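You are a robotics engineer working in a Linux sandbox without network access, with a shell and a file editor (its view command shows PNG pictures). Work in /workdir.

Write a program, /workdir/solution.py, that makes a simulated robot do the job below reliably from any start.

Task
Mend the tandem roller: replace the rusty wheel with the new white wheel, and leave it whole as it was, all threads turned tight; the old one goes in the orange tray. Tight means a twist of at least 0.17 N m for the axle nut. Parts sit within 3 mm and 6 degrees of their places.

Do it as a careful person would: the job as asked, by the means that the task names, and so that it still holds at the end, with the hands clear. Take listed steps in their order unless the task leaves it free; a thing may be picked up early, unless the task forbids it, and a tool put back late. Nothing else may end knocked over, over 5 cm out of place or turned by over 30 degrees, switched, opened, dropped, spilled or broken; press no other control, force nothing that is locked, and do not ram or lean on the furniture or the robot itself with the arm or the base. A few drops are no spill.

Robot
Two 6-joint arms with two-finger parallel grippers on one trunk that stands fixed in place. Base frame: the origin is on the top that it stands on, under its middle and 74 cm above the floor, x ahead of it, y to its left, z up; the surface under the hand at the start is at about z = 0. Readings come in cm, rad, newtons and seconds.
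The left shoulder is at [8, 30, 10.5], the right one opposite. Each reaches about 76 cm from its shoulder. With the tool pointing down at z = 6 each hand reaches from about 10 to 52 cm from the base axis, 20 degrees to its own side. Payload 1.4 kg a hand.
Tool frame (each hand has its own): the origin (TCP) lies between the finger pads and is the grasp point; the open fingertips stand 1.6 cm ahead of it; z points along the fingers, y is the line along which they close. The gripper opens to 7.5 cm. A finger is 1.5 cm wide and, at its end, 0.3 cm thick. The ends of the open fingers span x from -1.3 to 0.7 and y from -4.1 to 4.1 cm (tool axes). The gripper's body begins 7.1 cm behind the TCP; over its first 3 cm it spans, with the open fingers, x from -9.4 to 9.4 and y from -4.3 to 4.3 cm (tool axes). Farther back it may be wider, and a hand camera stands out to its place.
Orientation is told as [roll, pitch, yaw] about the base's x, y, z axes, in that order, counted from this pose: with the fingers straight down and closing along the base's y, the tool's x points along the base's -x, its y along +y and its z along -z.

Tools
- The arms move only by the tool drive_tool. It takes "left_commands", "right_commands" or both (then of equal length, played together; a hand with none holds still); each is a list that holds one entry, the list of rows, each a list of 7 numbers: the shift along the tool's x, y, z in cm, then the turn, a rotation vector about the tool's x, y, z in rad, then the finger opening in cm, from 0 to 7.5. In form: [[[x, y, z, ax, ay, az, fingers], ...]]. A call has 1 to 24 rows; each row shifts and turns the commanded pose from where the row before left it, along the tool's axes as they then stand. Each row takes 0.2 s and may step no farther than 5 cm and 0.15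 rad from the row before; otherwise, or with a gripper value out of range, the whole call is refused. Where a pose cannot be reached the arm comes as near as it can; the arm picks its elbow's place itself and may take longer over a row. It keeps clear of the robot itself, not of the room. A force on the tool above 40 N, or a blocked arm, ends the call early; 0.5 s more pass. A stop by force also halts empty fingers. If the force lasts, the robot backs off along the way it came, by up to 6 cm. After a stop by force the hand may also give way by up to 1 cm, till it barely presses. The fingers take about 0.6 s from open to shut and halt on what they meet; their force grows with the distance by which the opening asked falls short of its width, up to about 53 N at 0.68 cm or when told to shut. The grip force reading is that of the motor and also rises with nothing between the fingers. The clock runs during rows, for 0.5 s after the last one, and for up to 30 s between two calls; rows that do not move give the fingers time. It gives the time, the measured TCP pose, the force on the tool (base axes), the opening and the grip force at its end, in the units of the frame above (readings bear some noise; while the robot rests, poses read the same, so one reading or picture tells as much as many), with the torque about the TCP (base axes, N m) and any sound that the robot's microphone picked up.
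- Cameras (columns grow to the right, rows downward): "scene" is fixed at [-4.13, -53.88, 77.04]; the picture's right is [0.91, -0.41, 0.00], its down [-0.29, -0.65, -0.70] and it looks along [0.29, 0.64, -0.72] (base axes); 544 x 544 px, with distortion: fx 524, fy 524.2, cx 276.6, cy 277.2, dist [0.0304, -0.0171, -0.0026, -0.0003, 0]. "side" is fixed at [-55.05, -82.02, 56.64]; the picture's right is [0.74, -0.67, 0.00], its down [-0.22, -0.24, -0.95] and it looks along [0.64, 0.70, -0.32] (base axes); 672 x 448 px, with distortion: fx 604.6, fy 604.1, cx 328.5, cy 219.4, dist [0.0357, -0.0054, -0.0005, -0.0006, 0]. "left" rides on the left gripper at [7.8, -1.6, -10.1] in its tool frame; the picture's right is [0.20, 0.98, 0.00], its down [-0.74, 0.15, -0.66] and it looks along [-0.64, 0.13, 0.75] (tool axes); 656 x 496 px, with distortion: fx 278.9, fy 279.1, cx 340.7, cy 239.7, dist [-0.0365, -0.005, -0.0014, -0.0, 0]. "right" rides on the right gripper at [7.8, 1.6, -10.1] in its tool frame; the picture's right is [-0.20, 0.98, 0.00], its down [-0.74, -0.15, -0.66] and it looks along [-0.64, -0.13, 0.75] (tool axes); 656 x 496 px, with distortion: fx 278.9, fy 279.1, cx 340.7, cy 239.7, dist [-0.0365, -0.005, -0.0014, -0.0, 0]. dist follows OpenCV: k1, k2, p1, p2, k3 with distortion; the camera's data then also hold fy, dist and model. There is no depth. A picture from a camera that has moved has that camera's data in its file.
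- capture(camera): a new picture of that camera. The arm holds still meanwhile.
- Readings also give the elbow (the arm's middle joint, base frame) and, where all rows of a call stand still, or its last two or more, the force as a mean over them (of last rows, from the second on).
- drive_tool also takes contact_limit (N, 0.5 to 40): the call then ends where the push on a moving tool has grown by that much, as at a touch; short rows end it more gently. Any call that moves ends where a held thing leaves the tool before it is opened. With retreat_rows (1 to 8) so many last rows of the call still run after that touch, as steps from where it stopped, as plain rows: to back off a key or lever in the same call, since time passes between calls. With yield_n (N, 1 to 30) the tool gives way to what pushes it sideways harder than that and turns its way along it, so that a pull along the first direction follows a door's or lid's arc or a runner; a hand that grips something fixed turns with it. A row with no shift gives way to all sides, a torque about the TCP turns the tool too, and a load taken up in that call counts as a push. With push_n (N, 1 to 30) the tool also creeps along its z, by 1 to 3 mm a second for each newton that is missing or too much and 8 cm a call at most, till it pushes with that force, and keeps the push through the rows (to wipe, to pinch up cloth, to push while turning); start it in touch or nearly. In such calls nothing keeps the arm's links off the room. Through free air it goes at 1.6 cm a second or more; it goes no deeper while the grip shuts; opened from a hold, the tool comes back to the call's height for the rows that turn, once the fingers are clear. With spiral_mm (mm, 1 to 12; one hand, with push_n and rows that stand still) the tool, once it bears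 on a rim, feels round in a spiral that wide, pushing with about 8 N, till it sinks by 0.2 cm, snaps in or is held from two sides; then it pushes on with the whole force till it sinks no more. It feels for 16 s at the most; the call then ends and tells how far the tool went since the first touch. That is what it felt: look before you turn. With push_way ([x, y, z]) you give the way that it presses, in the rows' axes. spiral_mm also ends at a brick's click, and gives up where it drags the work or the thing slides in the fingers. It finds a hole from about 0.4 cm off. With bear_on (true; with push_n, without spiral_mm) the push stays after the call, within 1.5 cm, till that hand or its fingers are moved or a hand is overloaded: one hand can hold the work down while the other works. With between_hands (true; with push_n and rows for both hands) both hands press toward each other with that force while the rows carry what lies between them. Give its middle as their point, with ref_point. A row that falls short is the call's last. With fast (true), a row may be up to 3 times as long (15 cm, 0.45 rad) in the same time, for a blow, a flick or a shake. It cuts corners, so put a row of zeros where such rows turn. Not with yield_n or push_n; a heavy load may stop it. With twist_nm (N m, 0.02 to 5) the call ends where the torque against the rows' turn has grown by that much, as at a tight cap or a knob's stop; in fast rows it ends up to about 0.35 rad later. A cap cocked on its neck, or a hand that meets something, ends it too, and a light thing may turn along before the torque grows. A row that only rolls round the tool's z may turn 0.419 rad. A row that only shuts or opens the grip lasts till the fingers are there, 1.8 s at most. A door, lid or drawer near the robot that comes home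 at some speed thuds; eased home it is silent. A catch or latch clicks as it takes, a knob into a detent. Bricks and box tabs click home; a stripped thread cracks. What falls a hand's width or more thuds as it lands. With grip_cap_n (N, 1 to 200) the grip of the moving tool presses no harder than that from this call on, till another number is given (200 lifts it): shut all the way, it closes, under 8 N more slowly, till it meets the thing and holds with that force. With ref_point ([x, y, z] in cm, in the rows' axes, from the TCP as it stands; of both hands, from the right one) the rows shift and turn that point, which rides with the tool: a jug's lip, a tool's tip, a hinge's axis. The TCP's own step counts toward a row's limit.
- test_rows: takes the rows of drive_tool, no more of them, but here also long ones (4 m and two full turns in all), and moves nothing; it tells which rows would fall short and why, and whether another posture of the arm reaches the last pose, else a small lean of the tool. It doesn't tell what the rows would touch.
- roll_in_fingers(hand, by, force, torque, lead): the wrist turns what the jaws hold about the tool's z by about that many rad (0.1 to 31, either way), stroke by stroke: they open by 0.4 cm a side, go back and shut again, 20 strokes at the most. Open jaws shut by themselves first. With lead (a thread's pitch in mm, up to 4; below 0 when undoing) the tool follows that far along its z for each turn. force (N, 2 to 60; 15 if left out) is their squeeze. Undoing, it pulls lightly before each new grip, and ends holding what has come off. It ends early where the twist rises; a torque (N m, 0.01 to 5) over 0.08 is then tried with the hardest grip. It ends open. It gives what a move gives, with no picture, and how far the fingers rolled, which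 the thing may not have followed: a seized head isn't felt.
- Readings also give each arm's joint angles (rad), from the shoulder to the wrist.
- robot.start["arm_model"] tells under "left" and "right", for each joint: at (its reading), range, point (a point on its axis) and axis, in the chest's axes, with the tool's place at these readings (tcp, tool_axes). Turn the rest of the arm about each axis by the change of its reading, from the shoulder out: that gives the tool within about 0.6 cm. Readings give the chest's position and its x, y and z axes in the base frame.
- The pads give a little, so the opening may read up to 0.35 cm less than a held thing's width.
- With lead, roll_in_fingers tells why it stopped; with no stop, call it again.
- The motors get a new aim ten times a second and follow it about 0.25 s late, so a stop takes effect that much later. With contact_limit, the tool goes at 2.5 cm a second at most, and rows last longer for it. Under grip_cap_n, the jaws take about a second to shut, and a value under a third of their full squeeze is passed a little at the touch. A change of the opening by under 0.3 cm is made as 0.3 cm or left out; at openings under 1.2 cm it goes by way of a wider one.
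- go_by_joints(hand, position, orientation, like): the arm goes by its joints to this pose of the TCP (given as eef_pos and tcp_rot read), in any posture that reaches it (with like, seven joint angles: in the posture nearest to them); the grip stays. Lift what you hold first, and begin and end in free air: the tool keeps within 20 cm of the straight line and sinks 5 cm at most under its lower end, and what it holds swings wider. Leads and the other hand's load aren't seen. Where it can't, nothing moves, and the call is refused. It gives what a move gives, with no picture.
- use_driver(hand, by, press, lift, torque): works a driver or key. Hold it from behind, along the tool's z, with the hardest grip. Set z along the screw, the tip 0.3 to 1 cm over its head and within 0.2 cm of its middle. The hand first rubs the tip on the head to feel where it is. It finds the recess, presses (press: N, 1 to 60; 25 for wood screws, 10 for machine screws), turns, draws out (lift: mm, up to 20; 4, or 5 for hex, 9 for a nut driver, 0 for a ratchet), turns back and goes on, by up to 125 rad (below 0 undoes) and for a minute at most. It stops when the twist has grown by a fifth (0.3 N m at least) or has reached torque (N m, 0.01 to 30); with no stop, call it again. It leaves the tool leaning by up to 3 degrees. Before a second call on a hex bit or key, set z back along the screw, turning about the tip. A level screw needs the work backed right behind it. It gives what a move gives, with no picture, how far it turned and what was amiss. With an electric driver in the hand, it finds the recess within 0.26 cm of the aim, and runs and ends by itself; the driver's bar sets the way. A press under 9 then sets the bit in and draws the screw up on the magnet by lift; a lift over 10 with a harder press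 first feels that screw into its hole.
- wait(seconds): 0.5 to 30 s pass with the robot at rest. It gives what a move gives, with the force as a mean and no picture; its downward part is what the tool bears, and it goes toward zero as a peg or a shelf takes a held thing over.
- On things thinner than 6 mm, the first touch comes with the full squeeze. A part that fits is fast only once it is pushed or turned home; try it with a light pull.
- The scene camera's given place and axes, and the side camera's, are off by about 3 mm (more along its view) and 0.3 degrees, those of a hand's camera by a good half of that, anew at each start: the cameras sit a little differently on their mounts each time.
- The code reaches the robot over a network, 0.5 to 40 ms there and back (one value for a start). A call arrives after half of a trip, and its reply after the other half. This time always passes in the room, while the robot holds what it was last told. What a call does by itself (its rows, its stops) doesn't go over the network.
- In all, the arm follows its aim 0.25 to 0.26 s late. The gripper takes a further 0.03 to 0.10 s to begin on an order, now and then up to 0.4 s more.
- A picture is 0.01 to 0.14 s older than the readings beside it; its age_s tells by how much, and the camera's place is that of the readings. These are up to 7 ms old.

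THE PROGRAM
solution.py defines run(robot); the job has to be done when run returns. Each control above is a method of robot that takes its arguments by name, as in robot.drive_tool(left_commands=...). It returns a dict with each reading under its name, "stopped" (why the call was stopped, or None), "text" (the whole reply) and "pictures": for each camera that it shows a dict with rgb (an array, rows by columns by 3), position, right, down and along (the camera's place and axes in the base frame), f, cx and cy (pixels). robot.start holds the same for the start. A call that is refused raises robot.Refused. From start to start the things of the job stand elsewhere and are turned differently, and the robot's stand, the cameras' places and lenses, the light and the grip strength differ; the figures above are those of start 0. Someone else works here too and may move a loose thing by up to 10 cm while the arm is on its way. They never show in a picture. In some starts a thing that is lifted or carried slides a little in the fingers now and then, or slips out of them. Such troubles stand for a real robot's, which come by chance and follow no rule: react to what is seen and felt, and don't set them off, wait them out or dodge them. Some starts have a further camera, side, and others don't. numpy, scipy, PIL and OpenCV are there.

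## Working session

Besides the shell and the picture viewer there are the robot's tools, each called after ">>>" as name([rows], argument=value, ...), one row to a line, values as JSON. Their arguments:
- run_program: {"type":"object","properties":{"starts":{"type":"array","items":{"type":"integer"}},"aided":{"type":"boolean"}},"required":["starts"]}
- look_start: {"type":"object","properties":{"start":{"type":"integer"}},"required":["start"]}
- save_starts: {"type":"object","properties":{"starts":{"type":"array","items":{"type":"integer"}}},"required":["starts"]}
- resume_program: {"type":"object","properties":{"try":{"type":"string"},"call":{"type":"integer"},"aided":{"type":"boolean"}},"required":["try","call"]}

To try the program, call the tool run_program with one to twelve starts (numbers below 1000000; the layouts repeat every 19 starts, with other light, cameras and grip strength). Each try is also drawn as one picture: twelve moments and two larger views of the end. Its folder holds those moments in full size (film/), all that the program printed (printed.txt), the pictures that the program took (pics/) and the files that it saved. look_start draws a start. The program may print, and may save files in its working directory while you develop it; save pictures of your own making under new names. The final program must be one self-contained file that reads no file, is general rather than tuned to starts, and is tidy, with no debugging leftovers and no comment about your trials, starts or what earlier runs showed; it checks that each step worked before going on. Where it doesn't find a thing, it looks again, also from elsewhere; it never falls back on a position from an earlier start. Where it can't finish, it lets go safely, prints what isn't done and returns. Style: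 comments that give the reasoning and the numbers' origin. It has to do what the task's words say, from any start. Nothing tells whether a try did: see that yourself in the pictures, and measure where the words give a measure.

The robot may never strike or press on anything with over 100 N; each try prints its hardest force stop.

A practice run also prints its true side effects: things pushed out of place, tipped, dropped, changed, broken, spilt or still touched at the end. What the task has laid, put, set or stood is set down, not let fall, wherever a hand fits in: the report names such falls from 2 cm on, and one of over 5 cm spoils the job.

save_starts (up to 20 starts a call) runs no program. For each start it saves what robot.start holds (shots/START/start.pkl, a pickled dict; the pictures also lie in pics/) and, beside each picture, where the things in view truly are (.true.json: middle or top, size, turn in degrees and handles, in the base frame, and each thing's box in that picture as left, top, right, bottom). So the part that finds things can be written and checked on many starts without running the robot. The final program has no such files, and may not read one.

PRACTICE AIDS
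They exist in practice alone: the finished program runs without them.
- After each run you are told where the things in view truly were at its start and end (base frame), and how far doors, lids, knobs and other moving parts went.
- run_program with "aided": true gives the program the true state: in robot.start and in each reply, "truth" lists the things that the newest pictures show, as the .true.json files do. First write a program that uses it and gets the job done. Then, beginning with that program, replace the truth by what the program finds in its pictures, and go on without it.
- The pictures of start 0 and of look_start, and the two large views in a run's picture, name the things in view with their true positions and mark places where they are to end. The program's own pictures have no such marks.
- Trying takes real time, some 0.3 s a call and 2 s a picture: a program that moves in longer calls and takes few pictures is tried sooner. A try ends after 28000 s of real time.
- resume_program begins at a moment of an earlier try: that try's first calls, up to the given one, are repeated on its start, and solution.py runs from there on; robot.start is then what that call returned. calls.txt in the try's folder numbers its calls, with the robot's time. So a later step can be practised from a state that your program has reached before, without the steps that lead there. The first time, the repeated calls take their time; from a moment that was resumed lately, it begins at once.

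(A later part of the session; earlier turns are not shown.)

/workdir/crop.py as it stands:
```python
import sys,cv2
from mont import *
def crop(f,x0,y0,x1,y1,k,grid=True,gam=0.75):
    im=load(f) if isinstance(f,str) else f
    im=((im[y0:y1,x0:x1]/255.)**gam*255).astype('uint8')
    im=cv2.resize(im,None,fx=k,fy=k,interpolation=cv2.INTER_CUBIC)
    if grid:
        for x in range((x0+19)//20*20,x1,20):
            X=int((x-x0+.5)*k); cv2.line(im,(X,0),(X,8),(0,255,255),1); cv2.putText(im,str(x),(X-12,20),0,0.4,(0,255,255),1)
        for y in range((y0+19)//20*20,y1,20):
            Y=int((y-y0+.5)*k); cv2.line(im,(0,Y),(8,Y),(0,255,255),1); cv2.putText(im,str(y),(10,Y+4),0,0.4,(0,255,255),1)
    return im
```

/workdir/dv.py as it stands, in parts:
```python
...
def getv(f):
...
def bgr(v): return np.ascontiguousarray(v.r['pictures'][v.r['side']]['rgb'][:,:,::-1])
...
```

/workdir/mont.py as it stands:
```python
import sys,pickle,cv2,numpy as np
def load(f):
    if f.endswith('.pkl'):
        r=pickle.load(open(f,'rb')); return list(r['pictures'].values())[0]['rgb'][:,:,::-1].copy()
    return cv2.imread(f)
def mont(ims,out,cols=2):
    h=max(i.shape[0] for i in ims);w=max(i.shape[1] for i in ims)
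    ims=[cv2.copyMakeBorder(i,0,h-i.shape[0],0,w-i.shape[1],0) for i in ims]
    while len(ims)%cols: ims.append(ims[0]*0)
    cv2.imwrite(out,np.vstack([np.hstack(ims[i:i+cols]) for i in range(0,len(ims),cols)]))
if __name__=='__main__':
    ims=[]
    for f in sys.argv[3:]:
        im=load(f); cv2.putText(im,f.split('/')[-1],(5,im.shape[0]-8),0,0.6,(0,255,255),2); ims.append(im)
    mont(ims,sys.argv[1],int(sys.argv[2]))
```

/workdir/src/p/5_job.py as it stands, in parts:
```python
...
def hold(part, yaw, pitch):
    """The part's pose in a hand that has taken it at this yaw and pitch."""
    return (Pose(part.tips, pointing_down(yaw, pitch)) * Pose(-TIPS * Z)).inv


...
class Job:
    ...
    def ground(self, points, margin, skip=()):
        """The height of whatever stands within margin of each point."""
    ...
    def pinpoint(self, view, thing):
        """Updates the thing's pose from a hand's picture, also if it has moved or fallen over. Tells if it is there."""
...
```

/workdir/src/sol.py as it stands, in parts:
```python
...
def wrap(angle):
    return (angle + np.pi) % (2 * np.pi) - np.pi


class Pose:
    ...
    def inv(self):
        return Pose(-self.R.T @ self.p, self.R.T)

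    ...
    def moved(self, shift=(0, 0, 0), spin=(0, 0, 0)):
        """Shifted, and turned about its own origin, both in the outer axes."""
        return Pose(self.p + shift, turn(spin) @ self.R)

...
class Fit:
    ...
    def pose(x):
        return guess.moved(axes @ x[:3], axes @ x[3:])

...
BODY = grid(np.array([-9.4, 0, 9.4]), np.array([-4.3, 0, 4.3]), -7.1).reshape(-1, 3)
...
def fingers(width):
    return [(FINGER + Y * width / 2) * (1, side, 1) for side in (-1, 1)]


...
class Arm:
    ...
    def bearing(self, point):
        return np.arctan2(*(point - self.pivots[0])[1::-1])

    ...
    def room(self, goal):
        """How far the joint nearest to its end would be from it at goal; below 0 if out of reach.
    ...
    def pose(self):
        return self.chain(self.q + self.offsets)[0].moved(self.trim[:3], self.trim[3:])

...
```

```bash
cd /workdir && cat src/p/2_vision.py; cat src/dev.py; cat dv.py; cat build.sh; cat tmp/sum.sh
```

```text
# ------------------------------------------------------------------------------------------ seeing

STEP = 0.25  # cell of the plan view: about one pixel of the fixed cameras
TABLE = grid(np.arange(0, 58, STEP), np.arange(-44, 48, STEP))  # what either hand can reach

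# How the colour changes across an edge, going outward, as weights of red, green and blue.
LIGHTER = np.ones(3) / 3
BLUER = np.array([-0.5, 0.0, 0.5])
GREYER = np.array([-0.4, 0.0, 0.6])  # zero on the tan table, lit or shaded; below zero on brass and orange
REDDER = np.array([1.0, 0.0, 0.0])  # both rust and white stand out from black in red
ANYHOW = np.zeros(3)  # shiny steel may be lighter or darker than what is next to it


class View:
    """A picture with its camera. free marks the pixels that show the room, not the hand itself."""

    def __init__(self, picture):
        self.rgb = cv2.GaussianBlur(picture["rgb"].astype(np.float32), (0, 0), 0.6)  # against grain
        u, _, vt = np.linalg.svd(np.array([picture[k] for k in ("right", "down", "along")]).T)
        self.pose = Pose(picture["position"], u @ vt)
        self.f = np.array([picture["f"], picture.get("fy", picture["f"])])
        self.c = np.array([picture["cx"], picture["cy"]]) - 0.5  # OpenCV counts from a pixel's middle
        self.dist = np.array(picture.get("dist", np.zeros(5)), float)
        self.whole = np.pad(np.ones(np.array(self.rgb.shape[:2]) - 6, np.uint8), 3)
        self.free = self.whole.copy()
        self.table = None  # the bare table's colour in this camera

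    def pixels(self, points):
        """Pixels of points in the camera's frame. The clips keep the lens polynomial from folding back."""
        depth = np.maximum(points[..., 2], 1e-3)
        x, y = np.clip(points[..., 0] / depth, -2, 2), np.clip(points[..., 1] / depth, -2, 2)
        k1, k2, p1, p2, k3 = self.dist[:5]
        r = x * x + y * y
        s = np.minimum(r, 3.0)
        g = 1 + s * (k1 + s * (k2 + s * k3))
        return self.c + self.f * np.stack([x * g + 2 * p1 * x * y + p2 * (r + 2 * x * x),
                                           y * g + 2 * p2 * x * y + p1 * (r + 2 * y * y)], -1)

    def project(self, points):
        return self.pixels(self.pose.inv(points))

    @staticmethod
    def sample(image, uv):
        flat = uv.reshape(len(uv), -1, 2).astype(np.float32)
        out = cv2.remap(image, flat, None, cv2.INTER_LINEAR, borderMode=cv2.BORDER_CONSTANT)
        return out.reshape(uv.shape[:-1] + image.shape[2:])

    def sees(self, uv):
        return self.sample(self.free, uv) > 0

    def blank(self, points, rim=7):
        """Leaves out the pixels covered by the hull of points in the camera's frame."""
        hull = cv2.convexHull(self.pixels(points).round().astype(np.int32))
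        cv2.fillConvexPoly(self.free, hull, 0)
        cv2.polylines(self.free, [hull], True, 0, rim)

    def table_colour(self):
        """The usual colour of what looks tan on the table; casts make its blue 0.6 to 0.85 of its red."""
        uv = self.project(TABLE[::2, ::2])
        rgb = self.sample(self.rgb, uv)[self.sees(uv)]
        tan = rgb[(rgb[:, 2] > 0.55 * rgb[:, 0]) & (rgb[:, 2] < 0.87 * rgb[:, 0]) & (rgb[:, 0] > 60)]
        return np.median(tan if len(tan) else self.rgb.reshape(-1, 3), 0)

    def colours(self, points):
        """What is seen at points, as a mask for each colour, and which points are seen at all.

        Colours are log ratios to the table's, which cancels the light and the camera's cast. Each limit
        lies about midway between the table and the stuff: white and steel are 0.2 bluer, the base 0.9
        darker, the clamps 1.0 bluer, brass and orange 0.4 to 1.0 less blue, orange and rust 0.35 less green.
        """
        uv = self.project(points)
        ratio = np.log((self.sample(self.rgb, uv) + 3) / (self.table + 3))
        light, blue, green = ratio.mean(-1), ratio[..., 2] - ratio[..., 0], ratio[..., 1] - ratio[..., 0]
        return {"dark": (light < -0.5) & (blue > 0.0),
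                "grey": (light > -0.55) & (blue > 0.09) & (blue < 0.55),  # steel, or white in the shade
                "white": (light > -0.15) & (blue > 0.08) & (blue < 0.55),
                "blue": blue > 0.55,
                "brass": (blue < -0.22) & (green > 0.33 * blue),
                "orange": (blue < -0.55) & (green < -0.27),
                "rust": (blue > -0.7) & (green < -0.17) & (light < -0.25),
                "table": (np.abs(blue + 0.02) < 0.13) & (np.abs(green) < 0.1) & (light > -0.9)}, self.sees(uv)


def sightings(view, thing, height):
    """Where the thing may stand on a surface of that height: poses, the likeliest first.

    The picture is redrawn from above. The thing's marks (a colour that is, or is not, in a band along some
    walls) are matched at each place and heading, and their shares multiplied, which asks for all of them.
    A thing that has been lost may lie anyhow, so then a patch of its colour will do.
    """
    masks, seen = view.colours(TABLE + Z * (height + thing.face))
    marks = [(thing.colour, *thing.marks[0][1:])] if thing.lost else thing.marks
    around = ("table", True) if height == 0 and not thing.lost else (marks[0][0], False)
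    marks = marks + [(*around, thing.solids[:1], 0.8, 0.8 + thing.yard)]
    matches = [np.where(seen, masks[colour] == wanted, 0.45).astype(np.float32)  # what is hidden is in doubt
               for colour, wanted, *_ in marks]
    cells = int((thing.extent + thing.yard + 1) / STEP)
    reach = np.arange(-cells, cells + 1) * STEP
    best, heading = np.zeros(seen.shape), np.zeros(seen.shape)
    for yaw in [0.0] if thing.round else np.arange(-np.pi / 2, np.pi / 2, np.pi / 36):
        local, score = level((0, 0, 0), yaw).inv(grid(reach, reach)), 1.0
        for match, (_, _, solids, near, far) in zip(matches, marks):
            distance = np.min([solid.distance(local) for solid in solids], 0)
            band = ((distance > near) & (distance < far)).astype(np.float32)
            score = score * cv2.filter2D(match, -1, band / band.sum())
        heading, best = np.where(score > best, yaw, heading), np.maximum(score, best)
    poses = []
    while best.max() > thing.least and len(poses) < 5:
        cell = np.unravel_index(best.argmax(), best.shape)
        poses.append(level(TABLE[cell] + Z * height, heading[cell]))
        poses[-1].score = best.max()
        best[np.linalg.norm(TABLE - TABLE[cell], axis=-1) < thing.extent + 1] = 0
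    return poses


def likeness(view, thing, pose):
    """How much of what is seen of the thing's face has its colour, if it lies at pose."""
    _, _, solids, near, far = thing.marks[0]
    reach = np.arange(-thing.extent, thing.extent, STEP)
    squarely = unit(pose.inv(view.pose.p))[2]  # seen from the side, its middle plane stands in for its face
    points = grid(reach, reach, thing.middle[2] + squarely * (thing.face - thing.middle[2]))
    distance = solids[0].distance(points)
    masks, seen = view.colours(pose(points))
    seen &= (distance > near) & (distance < far)
    return (masks[thing.colour] & seen).sum() / max(seen.sum(), 10)


def edges(points, tangents, outwards, change):
    """Edge samples as rows of 12: place, tangent, outward way, change of colour."""
    return np.hstack([np.broadcast_to(a, np.shape(points)) for a in (points, tangents, outwards, change)])


def line(a, b, outward, change, step=0.4):
    a, b = np.array(a, float), np.array(b, float)
    n = max(1, round(np.linalg.norm(b - a) / step))
    return edges(a + np.outer((np.arange(n) + 0.5) / n, b - a), unit(b - a), outward, change)


def circle(centre, radius, change, count):
    angles = np.arange(count) * 2 * np.pi / count
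    out = np.c_[np.cos(angles), np.sin(angles), 0 * angles]
    return edges(np.array(centre) + radius * out, np.cross(Z, out), out, change)


def box_outline(low, high, eye, change, step=0.4, corner=0.2):
    """A box's silhouette: the foot of the walls that face the eye, the top of the others."""
    rows = []
    for axis in (0, 1):
        for side, wall in ((-1, low[axis]), (1, high[axis])):
            a, b = np.array(low) + corner, np.array(high) - corner
            a[axis] = b[axis] = wall
            a[2] = b[2] = low[2] if (eye[axis] - wall) * side > 0 else high[2]
            rows.append(line(a, b, side * np.eye(3)[axis], change, step))
    return np.vstack(rows)


def facing(rows, eye):
    return ((eye - rows[:, :3]) * rows[:, 6:9]).sum(1) > 0


def broadside(rows, eye):
    """The rows that do not run along their line of sight, where a picture shows no length."""
    return rows[np.abs((rows[:, 3:6] * unit(eye - rows[:, :3])).sum(1)) < 0.8]


def cylinder_outline(radius, low, high, eye, change, count):
    """An upright cylinder's silhouette: part of each rim, and the two flanks."""
    rows = []
    for z, way in ((low, -1), (high, 1)):
        rim = circle((0, 0, z), radius, change, count)
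        rows.append(rim[facing(rim, eye) != ((eye[2] - z) * way > 0)] + np.eye(12)[8] * way)
        out = turn(Z * way * np.arccos(radius / max(np.hypot(*eye[:2]), radius))) @ unit(eye * (1, 1, 0))
        rows.append(line(radius * out + low * Z, radius * out + high * Z, out, change, 0.2))
    return broadside(np.vstack(rows), eye)


def off_cylinder(rows, eye, radius, low, high):
    """The rows that are seen neither through nor against the cylinder."""
    points = rows[:, None, :3] + np.linspace(-2, 2, 40)[:, None] * unit(eye - rows[:, :3])[:, None]
    x, y, z = np.moveaxis(points, -1, 0)
    return rows[~((np.hypot(x, y) < radius) & (z > low) & (z < high)).any(1)]


def unhidden(rows, eye, boxes):
    """The rows whose line of sight passes through none of the boxes."""
    points, keep = rows[:, :3], np.ones(len(rows), bool)
    way = eye - points + 1e-9
    for low, high in boxes:
        a, b = (np.array(low) - points) / way, (np.array(high) - points) / way
        enter, leave = np.minimum(a, b).max(1), np.maximum(a, b).min(1)
        keep &= (enter > leave) | (leave < 0)
    return rows[keep]


def lay(view, rows, pose):
    """Pixels and outward normals of edge samples; pose is the thing's in the camera's frame."""
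    uv, ahead, outside = (view.pixels(pose(rows[:, :3] + 0.01 * d)) for d in (0, rows[:, 3:6], rows[:, 6:9]))
    normal = unit(ahead - uv)[:, ::-1] * (1, -1)
    return uv, normal * np.where(((outside - uv) * normal).sum(1) < 0, -1, 1)[:, None]


def seek(view, uv, normal, change, reach):
    """Looks up to reach pixels along each normal for the steepest fitting edge, near ones preferred."""
    steps = np.arange(-reach - 1, reach + 1.1, 0.5)
    across = np.array([-1.2, 0, 1.2])[:, None] * (normal[:, ::-1] * (1, -1))[:, None, None]
    probes = uv[:, None, None] + steps[:, None, None] * normal[:, None, None] + across
    profile = view.sample(view.rgb, probes).mean(2)
    rise = profile[:, 2:] - profile[:, :-2]
    slope = np.where(change.any(1)[:, None], (rise * change[:, None]).sum(2), np.abs(rise).mean(2))
    slope[~view.sees(probes[:, 1:-1, 1])] = 0
    a, b, c, steps = slope[:, :-2], slope[:, 1:-1], slope[:, 2:], steps[2:-2]
    merit = np.where((b >= a) & (b >= c), b, 0) / (1 + (steps / reach) ** 2)
    i, k = np.arange(len(uv)), merit.argmax(1)
    a, b, c = a[i, k], b[i, k], c[i, k]
    offset = steps[k] + 0.25 * (a - c) / np.minimum(a - 2 * b + c, -1e-6)  # a parabola's peak
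    return offset, (merit[i, k] > 0) & (b > 2.0)  # 2 grey levels a pixel is above the grain


class Fit:
    """Lays an outline onto a picture's edges, coarse to fine, by robust least squares.

    place(x) gives the thing's pose in the camera's frame, spread how far each x may be from 0. The result
    is x, with the count and share of the outline's visible samples that lie on an edge; evidence is that count
    less the count of the others.
    """

    def __init__(self, view, outline, place, spread, reaches, start=None):
        prior = np.array(spread, float) ** -2
        x = np.zeros(len(prior)) if start is None else np.array(start, float)
        for reach in reaches:
            rows = outline(place(x).inv.p)
            uv, normal = lay(view, rows, place(x))
            seen = view.sees(uv) if len(rows) else np.zeros(0, bool)
            self.count, self.share, self.evidence = 0, 0.0, 0
            if seen.sum() < 6:
                break
            rows, uv, normal = rows[seen], uv[seen], normal[seen]
            offset, found = seek(view, uv, normal, rows[:, 9:], reach)
            goal = uv + offset[:, None] * normal

            def miss(values):
                return ((view.pixels(place(values)(rows[:, :3])) - goal) * normal).sum(1)

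            slope = np.stack([miss(x + 1e-4 * d) - miss(x) for d in np.eye(len(x))], 1) / 1e-4
            for scale in reach * np.array([0.5, 0.3, 0.2, 0.2]):
                r = miss(x)
                weight = found / (1 + (r / scale) ** 2) ** 2 / (2 * scale) ** 2
                x = x - np.linalg.solve(slope.T @ (weight[:, None] * slope) + np.diag(prior),
                                        slope.T @ (weight * r) + prior * x)
            # The outlines are true to about 0.05 cm, which counts in close pictures.
            good = found & (np.abs(miss(x)) < max(0.7, 0.055 * view.f[0] / np.linalg.norm(place(x).p)))
            self.count, self.share, self.evidence = good.sum(), good.mean(), good.sum() - (~good).sum()
            self.dbg = (goal, miss(x), found, rows, normal)
        self.x = x


def best_of(fits):
    return max(filter(None, fits), key=lambda fit: fit.evidence, default=None)


def fit_thing(view, thing, guess, spread, axes=np.eye(3), reaches=(10, 6, 4, 3, 2, 2)):
    """Fits the thing near the guess; spread holds three shifts and three spins in the given axes."""
    def pose(x):
        return guess.moved(axes @ x[:3], axes @ x[3:])

    camera = view.pose.inv
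    fit = Fit(view, thing.outline, lambda x: camera * pose(x), spread, reaches)
    fit.pose = pose(fit.x)
    return fit


def tumbles(view, thing, guess):
    """Poses in which the thing, leaning, on edge or on its head, would cover the pixels that it does at guess."""
    middle = guess(thing.middle)
    sight = (view.pose.p - middle) / (view.pose.p - middle)[2]
    return [Pose(middle + sight * rise, turn(turn(Z * heading) @ X * tilt) @ guess.R) * Pose(-thing.middle)
            for tilt, rise in thing.tumbles for heading in np.arange(12 if tilt < 3 else 1) * np.pi / 6]


def fit_camera(view, roller, lost):
    """The camera's true pose from the roller's outline. A lost camera may be 6 degrees and 2 cm off."""
    def place(x):
        return view.pose.moved(x[:3], x[3:]).inv * roller.pose

    starts = [np.zeros(6)]
    if lost:
        # 45 pixels are 9 degrees. Try shifts and rolls of the whole outline, and start from the best.
        rows = roller.outline(place(starts[0]).inv.p)
        soft = cv2.GaussianBlur(view.rgb, (0, 0), 2.0)
        shifts = grid(*[np.arange(-45, 46, 3.0)] * 2)[..., :2].reshape(-1, 2)
        ranked = []
        for roll in np.radians([-6, -3, 0, 3, 6]):
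            uv, normal = lay(view, rows, place(np.r_[0, 0, 0, view.pose.R[:, 2] * roll]))
            at = uv[:, None] + shifts
            step = view.sample(soft, at + 3 * normal[:, None]) - view.sample(soft, at - 3 * normal[:, None])
            score = (np.clip((step * rows[:, None, 9:]).sum(2), -20, 20) * view.sees(at)).sum(0)
            du, dv = shifts[score.argmax()] / view.f
            ranked.append((score.max(), np.r_[0, 0, 0, view.pose.R @ (dv, -du, roll)]))
        starts += [x for _, x in sorted(ranked, key=lambda pair: -pair[0])[:3]]
    spread = [1.5] * 3 + [0.08] * 3 if lost else [0.25] * 3 + [0.012] * 3
    fit = max((Fit(view, roller.outline, place, spread, (12, 8, 5, 3, 2, 2), x) for x in starts),
              key=lambda fit: fit.count)
    fit.pose = view.pose.moved(fit.x[:3], fit.x[3:])
    return fit


"""Development wrapper: logs, saves pictures and the job's state. Not part of the solution."""
import sys, pickle, time, traceback, numpy as np
import sol
from sol import *
np.set_printoptions(linewidth=250, suppress=True, precision=2)
class Spy:
    def __init__(s, robot, n=0):
        s.r, s.start, s.Refused, s.n, s.t, s.truth = robot, robot.start, robot.Refused, n, robot.start.get('time_s', 0), None
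    def __getattr__(s, k):
        f = getattr(s.r, k)
        def g(**kw):
            r = f(**kw); s.n += 1; s.last = r; s.t = r.get('time_s', s.t); s.truth = r.get('truth', s.truth)
            if k in ('drive_tool', 'go_by_joints'):
                arms = G['job'].arms if 'job' in G else []
                pickle.dump(dict(n=s.n, k=k, kw=kw, r={a: b for a, b in r.items() if a not in ('pictures', 'truth')}, aim={a.side: a.aim.copy() for a in arms}, part={a.side: a.part and a.part.name for a in arms}), G.setdefault('calls', None) or G.__setitem__('calls', open('calls.pkl', 'wb')) or G['calls']); G['calls'].flush()
            if k == 'drive_tool':
                extra = [l[:110] for l in r['text'].split('\n') if not l.startswith(('time_s', 'left_', 'right_', 'chest', 'stops so far')) and 'joints allow' not in l]
                if extra: log('!!', extra)
            return r
        return g
G = {}
def log(*a):
    s = G['spy']; print(f'[{s.n} {s.t:.0f}s]', *a, file=G['f'], flush=True)
def rel(p):
    return G['job'].roller.pose.inv(p) if G['job'].roller.pose is not None else p
def true_near(name, p):
    """truth of the nearest thing of that name, in the true roller frame"""
    s = G['spy']
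    if not s.truth or 'O' not in G: return ''
    key = {'new white wheel': 'white wheel'}.get(name, name)
    c = [(np.array([*t['centre'][:2], t['foot_top_z'][0]]) - G['O'] - (0.7 * (key == 'side plate'), 0, 0), t['tilt'], t['yaw']) for t in s.truth if t['name'] == key and 'centre' in t]
    if not c: return 'true: unseen'
    b = min(c, key=lambda c: np.linalg.norm(c[0] - p)); return f'true {b[0]} tilt {b[1]} yaw {b[2]}'
def freeze(job):
    keep = [(o, o.robot) for o in [job] + job.arms]
    for o, _ in keep: o.robot = None
    last, job.last = getattr(job, 'last', None), None
    b = pickle.dumps(job)
    for o, r in keep: o.robot = r
    job.last = last
    return b
def patch():
    def wrap_(cls, name, after=None, before=None):
        f = getattr(cls, name)
        def g(self, *a, **k):
            if before: before(self, *a, **k)
            r = f(self, *a, **k)
            if after: after(self, r, *a, **k)
            return r
        setattr(cls, name, g)
    def keep(job, v, tag):
        s = G['spy']; pic = list(s.last['pictures'].values())[0]
        pickle.dump(dict(pictures={tag: pic}, side=tag, cam=(v.pose.p, v.pose.R), table=v.table, free=np.packbits(v.free), job=freeze(job), truth=s.truth, O=G.get('O')), open(f'v{s.n:04d}_{tag}.pkl', 'wb'))
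    def b_look(job, arm): G['before'] = arm.pose
    def a_look(job, v, arm):
        g = G['before'].gap(arm.pose)
        log('look', arm.side, v.fit.count, round(v.fit.share, 2), 'corr' if v.gauged else 'NOFIX', g[:3], np.degrees(g[3:]).round(1), 'at', rel(arm.pose.p), 'yaw', round(np.degrees(arm.pose.yaw)), 'tilt', round(np.degrees(arm.pose.tilt), 1), 'w', arm.width)
        keep(job, v, arm.side)
    wrap_(Job, 'look', a_look, b_look)
    wrap_(Job, 'overview', lambda job, v, camera='scene': (log('overview', camera), keep(job, v, camera)))
    def fit_log(tag, job, thing, extra=''):
        f = job.last; p = rel(f.pose.p)
        log('  ', tag, thing.name, f.count, round(f.share, 2), p, 'tilt', round(np.degrees(np.arccos(f.pose.R[2, 2])), 1), 'yaw', round(np.degrees(f.pose.yaw), 1), extra, true_near(thing.name, p))
    wrap_(Job, 'recognise', lambda job, r, v, thing, guess, *a, **k: (r and setattr(job, 'last', r), job.last and fit_log(('seen' if r else 'NOT') + str(len(guess)), job, thing, round(likeness(v, thing, job.last.pose), 2))))
    wrap_(Job, 'nut_height', lambda job, r, arm, nut: fit_log('height' if r else 'NOT', job, nut))
    wrap_(Job, 'measure', lambda job, r, arm, *a, **k: fit_log('held', job, arm.part, f'{arm.held.p} x {job.last.x}'))
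    wrap_(Job, 'tighten', lambda job, r, arm, nut: log('tighten', r, np.array(job.torques)))
    wrap_(Job, 'free_spot', lambda job, r, part, u: log('spot', part.name, rel(r.p)))
    wrap_(Job, 'go', before=lambda job, arm, goal, *a, **k: log('go', arm.side, rel(goal.p), round(np.degrees(goal.yaw)), 'tilt', round(np.degrees(goal.tilt))))
    def b_settle(arm, *a, **k): G['n0'] = G['spy'].n
    wrap_(Arm, 'settle', lambda arm, r, *a, **k: G['spy'].n > G['n0'] and log('   settle', round(r, 2), 'calls', G['spy'].n - G['n0']), b_settle)
    def state(arm): return rel(arm.pose.p), 'yaw', round(np.degrees(arm.pose.yaw)), 'tilt', round(np.degrees(arm.pose.tilt), 1), 'w', arm.width, 'g', arm.reply[arm.side + '_grasp_force'], 'F', arm.reply[arm.side + '_wrist_force'], 'T', arm.torque
    wrap_(Arm, 'roll', lambda arm, r, start, c, by, *a, **k: abs(by) > .1 and log('   roll', round(np.degrees(by)), *state(arm), true_near('axle nut', rel(c))))
    wrap_(Arm, 'travel', lambda arm, r, goal, *a, **k: log('   travel', rel(goal.p), '->', *state(arm)))
    wrap_(Arm, 'jaws', lambda arm, r, o: log('   jaws', o, *state(arm)))
    def b_rec(job, arm): log('RECOVER', arm.side, arm.part and arm.part.name)
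    wrap_(Job, 'recover', before=b_rec)
    def pr(*a):
        log('PRINT', *a); G['np'] = G.get('np', 0) + 1
        if G['np'] < (1 if 'limit' in G else 5) or a[0] in ('done', 'FAILED'): print(' '.join(map(str, a))[:120])
        if G['np'] > G.get('limit', 8) and a[0].startswith('Trouble'): raise RuntimeError('too many troubles')
    sol.print = pr
def chaos(p, names):
    """simulated slips in carrying"""
    rng = np.random.default_rng(int(abs(G['spy'].start['left_eef_pos'][0] * 100 + G['spy'].start['right_eef_pos'][2] * 1e4))); f = Arm.follow; G['limit'] = 30; count = {}
    def follow(arm, poses, free=True):
        if arm.part and poses[0].apart(poses[-1]) > 3 and any(n in arm.part.name for n in names) and rng.random() < p and count.get((arm.part, G.get('step')), 0) < 2 and sys._getframe(3).f_code.co_name != 'recover':
            count[arm.part, G.get('step')] = count.get((arm.part, G.get('step')), 0) + 1
            f(arm, poses[:rng.integers(1, len(poses))], free); o = arm.opening
            log('DROP', arm.part.name, rel((arm.pose * arm.held).p))
            arm.robot.drive_tool(**{arm.side + '_commands': [[[0.] * 6 + [min(7.5, arm.part.width + 0.8)]]]}); arm.told = arm.part.width + 0.8
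            arm.robot.wait(seconds=1); arm.jaws(o)
            raise Trouble('DROPPED')
        f(arm, poses, free)
    Arm.follow = follow
def run(robot, resume=None, only=None, call=None, drops=None):
    t0 = time.time(); G['f'] = open('log.txt', 'w')
    spy = G['spy'] = Spy(robot); first = 0
    patch()
    if drops: chaos(*drops)
    if resume:
        d = pickle.load(open('/workdir/runs/' + resume, 'rb')); job = pickle.loads(d['job']); first, spy.n = d['step'], d['n']
        if d.get('O') is not None: G['O'] = d['O']
        for o in [job] + job.arms: o.robot = spy
    else:
        job = Job(spy)
        if 'truth' in robot.start:
            G['O'] = np.array([[*t['centre'][:2], 0] for t in robot.start['truth'] if t['name'] == 'side plate'][0]) - (0.7, 0, 0)
    G['job'] = job
    pickle.dump({a: b for a, b in robot.start.items() if a not in ('pictures', 'truth')}, open('start.pkl', 'wb'))
    if callable(only): return only(job)
    steps = job.steps()
    try:
        for i in range(first, len(steps)):
            if only and i not in only: continue
            pickle.dump(dict(job=freeze(job), step=i, n=spy.n, O=G.get('O')), open(f'state{i}.pkl', 'wb'))
            G['step'] = i; log('=== STEP', i, steps[i][0], f'real {time.time() - t0:.0f}s')
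            job.persist(*steps[i][1:])
        job.park(); sol.print('done')
    except Exception as e:
        log(traceback.format_exc()); sol.print('FAILED', steps[i][0], repr(e))
    log('cal', [getattr(a, 'cal', None) for a in job.arms], f'real {time.time() - t0:.0f}s')
import pickle,sys,glob
sys.path.insert(0,'/workdir/src')
from sol import *
from crop import crop
from mont import mont,load
np.set_printoptions(linewidth=200,suppress=True,precision=2)
def getv(f):
    r=pickle.load(open(f,'rb')); v=View(r['pictures'][r['side']]); v.r=r
    if 'cam' in r:
        v.pose=Pose(*r['cam']); v.table=r['table']; v.job=pickle.loads(r['job']); v.O=v.job.roller.pose
        v.free=np.unpackbits(r['free'])[:v.free.size].reshape(v.free.shape)
        v.arm={a.side:a for a in v.job.arms}.get(r['side'])
    else:
        v.mount=Pose(*r['mount']); v.tool=Pose(*r['pose']); v.pose=v.tool*v.mount; v.O=Pose(*r['O'])
    return v
def ray(v,u,w):
    p=np.array([[[u,w]]],float)
    K=np.array([[v.f[0],0,v.c[0]],[0,v.f[1],v.c[1]],[0,0,1]])
    x=cv2.undistortPoints(p,K,v.dist)[0,0]
    return v.pose.R@np.r_[x,1]
def onz(v,u,w,z):
    d=ray(v,u,w); return v.pose.p+d*(z-v.pose.p[2])/d[2]
def bgr(v): return np.ascontiguousarray(v.r['pictures'][v.r['side']]['rgb'][:,:,::-1])
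def overlay(v,curves,box,k,gam=0.75):
    x0,y0,x1,y1=box
    im=crop(bgr(v),x0,y0,x1,y1,k,gam=gam)
    for c in curves:
        for u,w in v.project(c): cv2.circle(im,(int((u-x0+.5)*k),int((w-y0+.5)*k)),1,(0,0,255),-1)
    return im
def showfit(v,fit,size=420,pad=12):
    goal,miss,found,rows,normal=fit.dbg; uv=goal+miss[:,None]*normal
    x0,y0=np.maximum(uv.min(0)-pad,0).astype(int); x1,y1=np.minimum(uv.max(0)+pad,v.free.shape[::-1]).astype(int)
    k=size/max(x1-x0,y1-y0); im=crop(bgr(v),x0,y0,x1,y1,k,grid=False)
    for p,m,f in zip(uv,miss,found):
        cv2.circle(im,tuple(((p-(x0,y0)+.5)*k).astype(int)),2,(0,255,0) if f and abs(m)<.7 else (0,0,255),-1)
    cv2.putText(im,f'{fit.count} {fit.share:.2f}',(3,15),0,.5,(0,255,255),1)
    return im
def circ(c,r,n=40):
    a=np.arange(n)*2*np.pi/n; return np.array(c)+r*np.c_[np.cos(a),np.sin(a),0*a]
cd /workdir; cat src/p/[1-5]_*.py > src/sol.py
cat > solution.py <<EOT
import sys
sys.path.insert(0, '/workdir/src')
import dev
def run(robot):
    dev.run(robot, $1)
EOT
#!/bin/sh
# one line per step: calls/time, plus troubles and tighten results
for d in "$@"; do echo "## $d: $(grep -E '=== STEP' $d/log.txt | awk '{printf "%s:%s%s ", $5,$1,$2}')"; grep -E "PRINT|tighten (True|False)|!!" $d/log.txt | grep -v "torque grew" | cut -c1-190 | head -${N:-8}; done
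```

```bash
cd /workdir && cat > tmp/plan1.py <<'E'
import sys; sys.path.insert(0,'/workdir')
from dv import *
for f in ['runs/035_start209/v0272_left.pkl','runs/035_start212/v0269_right.pkl','runs/035_start214/v0342_left.pkl','runs/035_start215/v0274_left.pkl']:
    v=getv(f); j=v.job; j.plate.lost=True
    print(f, j.pinpoint(v,j.plate), j.roller.pose.p, j.roller.pose.inv(j.plate.pose.p), np.degrees(j.plate.pose.yaw), np.degrees(j.plate.pose.tilt), [j.roller.pose.inv(n.pose.p) for n in j.nuts])
    part=j.plate
    for pitch in (0,-.25,.25):
      for yaw in (-np.pi/2,np.pi/2):
        held=hold(part,yaw,pitch); tool=part.pose*held.inv
        pts=tool(np.vstack([*fingers(part.width+part.play),BODY]))
        g=[(j.ground(pts,m,[part])-pts[:,2]).max() for m in (0,.15,.5,1)]
        print('  ',pitch,round(yaw,2),np.round(g,2),[(a.side,round(abs(wrap(tool.yaw-a.bearing(tool.p))),2),round(a.room(tool),3),round(a.room(tool.moved(Z)),3)) for a in j.arms])
    cv2.imwrite('tmp/pl_'+f.split('/')[1][-3:]+'.png',bgr(v))
ims=[cv2.imread(f'tmp/pl_{s}.png') for s in (209,212,214,215)]
cv2.imwrite('tmp/pl.png',np.vstack([np.hstack(ims[:2]),np.hstack(ims[2:])]))
E
python tmp/plan1.py
```

```text
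runs/035_start209/v0272_left.pkl True [31.38  1.26  0.  ] [-8.53  2.88 -0.07] -3.7681493793323573 0.0 [array([-21.08, -13.87,   0.04]), array([-13.46,  -4.91,   0.06])]
   0 -1.57 [0.87 0.87 0.87 0.87] [('left', np.float64(0.71), np.float64(0.489), np.float64(0.474)), ('right', np.float64(2.69), np.float64(-0.594), np.float64(-0.594))]
   0 1.57 [0.87 0.87 0.87 0.87] [('left', np.float64(2.44), np.float64(-0.256), np.float64(-0.256)), ('right', np.float64(0.45), np.float64(0.369), np.float64(0.369))]
   -0.25 -1.57 [1.01 1.01 1.01 1.01] [('left', np.float64(0.71), np.float64(0.504), np.float64(0.504)), ('right', np.float64(2.69), np.float64(-0.665), np.float64(-0.665))]
   -0.25 1.57 [0.73 1.01 1.01 1.01] [('left', np.float64(2.44), np.float64(-0.374), np.float64(-0.374)), ('right', np.float64(0.46), np.float64(0.382), np.float64(0.382))]
   0.25 -1.57 [0.74 1.02 1.02 1.02] [('left', np.float64(0.7), np.float64(0.258), np.float64(0.224)), ('right', np.float64(2.68), np.float64(-0.539), np.float64(-0.539))]
   0.25 1.57 [1.02 1.02 1.02 1.02] [('left', np.float64(2.43), np.float64(-0.154), np.float64(-0.154)), ('right', np.float64(0.45), np.float64(0.077), np.float64(0.04))]
runs/035_start212/v0269_right.pkl True [32.5   0.94  0.  ] [-10.94  -8.71  -0.04] -0.474506585248185 0.0 [array([-8.68, -9.16,  0.03]), array([-7.08,  4.67, -0.02])]
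   0 -1.57 [0.87 0.87 0.87 0.87] [('left', np.float64(0.46), np.float64(0.238), np.float64(0.238)), ('right', np.float64(2.46), np.float64(-0.257), np.float64(-0.257))]
   0 1.57 [0.87 0.87 0.87 0.87] [('left', np.float64(2.68), np.float64(-0.654), np.float64(-0.654)), ('right', np.float64(0.68), np.float64(0.467), np.float64(0.465))]
   -0.25 -1.57 [0.72 1.01 1.01 1.01] [('left', np.float64(0.46), np.float64(0.251), np.float64(0.251)), ('right', np.float64(2.47), np.float64(-0.387), np.float64(-0.387))]
   -0.25 1.57 [1.01 1.01 1.01 1.01] [('left', np.float64(2.69), np.float64(-0.719), np.float64(-0.719)), ('right', np.float64(0.69), np.float64(0.426), np.float64(0.426))]
   0.25 -1.57 [1.02 1.02 1.02 1.02] [('left', np.float64(0.45), -1.0, -1.0), ('right', np.float64(2.45), np.float64(-0.138), np.float64(-0.138))]
   0.25 1.57 [0.73 1.02 1.02 1.02] [('left', np.float64(2.68), np.float64(-0.607), np.float64(-0.607)), ('right', np.float64(0.67), np.float64(0.274), np.float64(0.239))]
runs/035_start214/v0342_left.pkl True [28.05  0.88  0.  ] [-7.58  4.17  1.26] 1.39301622290012 19.645533363951667 [array([-14.65,  -6.11,   0.14]), array([-8.37,  2.91, -0.01])]
   0 -1.57 [0.94 0.94 0.94 2.18] [('left', np.float64(0.6), np.float64(0.332), np.float64(0.297)), ('right', np.float64(2.66), np.float64(-0.337), np.float64(-0.337))]
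   0 1.57 [0.95 0.95 0.95 1.66] [('left', np.float64(2.54), np.float64(-0.239), np.float64(-0.239)), ('right', np.float64(0.48), np.float64(0.027), np.float64(-0.011))]
   -0.25 -1.57 [1.07 1.07 1.07 1.92] [('left', np.float64(0.61), np.float64(0.507), np.float64(0.507)), ('right', np.float64(2.67), np.float64(-0.359), np.float64(-0.359))]
   -0.25 1.57 [1.05 1.05 1.05 1.82] [('left', np.float64(2.55), np.float64(-0.307), np.float64(-0.307)), ('right', np.float64(0.49), np.float64(0.343), np.float64(0.343))]
   0.25 -1.57 [1.06 1.06 1.06 1.59] [('left', np.float64(0.59), np.float64(0.107), np.float64(0.074)), ('right', np.float64(2.66), np.float64(-0.338), np.float64(-0.338))]
   0.25 1.57 [1.08 1.08 1.08 1.58] [('left', np.float64(2.53), np.float64(-0.182), np.float64(-0.182)), ('right', np.float64(0.48), -1.0, -1.0)]
runs/035_start215/v0274_left.pkl True [33.    1.07  0.  ] [-7.51  1.24  0.03] 0.441820588019571 0.0 [array([-16.53,  -4.83,   0.03]), array([-10.18,  -5.94,   0.05])]
   0 -1.57 [0.77 0.77 0.77 0.77] [('left', np.float64(0.67), np.float64(0.524), np.float64(0.488)), ('right', np.float64(2.53), np.float64(-0.411), np.float64(-0.411))]
   0 1.57 [0.77 0.77 0.77 1.17] [('left', np.float64(2.48), np.float64(-0.327), np.float64(-0.327)), ('right', np.float64(0.61), np.float64(0.391), np.float64(0.356))]
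   -0.25 -1.57 [0.91 0.91 0.91 0.91] [('left', np.float64(0.67), np.float64(0.589), np.float64(0.589)), ('right', np.float64(2.54), np.float64(-0.502), np.float64(-0.502))]
   -0.25 1.57 [0.91 0.91 0.91 0.91] [('left', np.float64(2.48), np.float64(-0.43), np.float64(-0.43)), ('right', np.float64(0.61), np.float64(0.435), np.float64(0.435))]
   0.25 -1.57 [0.92 0.92 0.92 0.92] [('left', np.float64(0.66), np.float64(0.239), np.float64(0.205)), ('right', np.float64(2.53), np.float64(-0.34), np.float64(-0.34))]
   0.25 1.57 [0.92 0.92 0.92 1.69] [('left', np.float64(2.47), np.float64(-0.241), np.float64(-0.241)), ('right', np.float64(0.6), np.float64(0.053), np.float64(0.017))]
```

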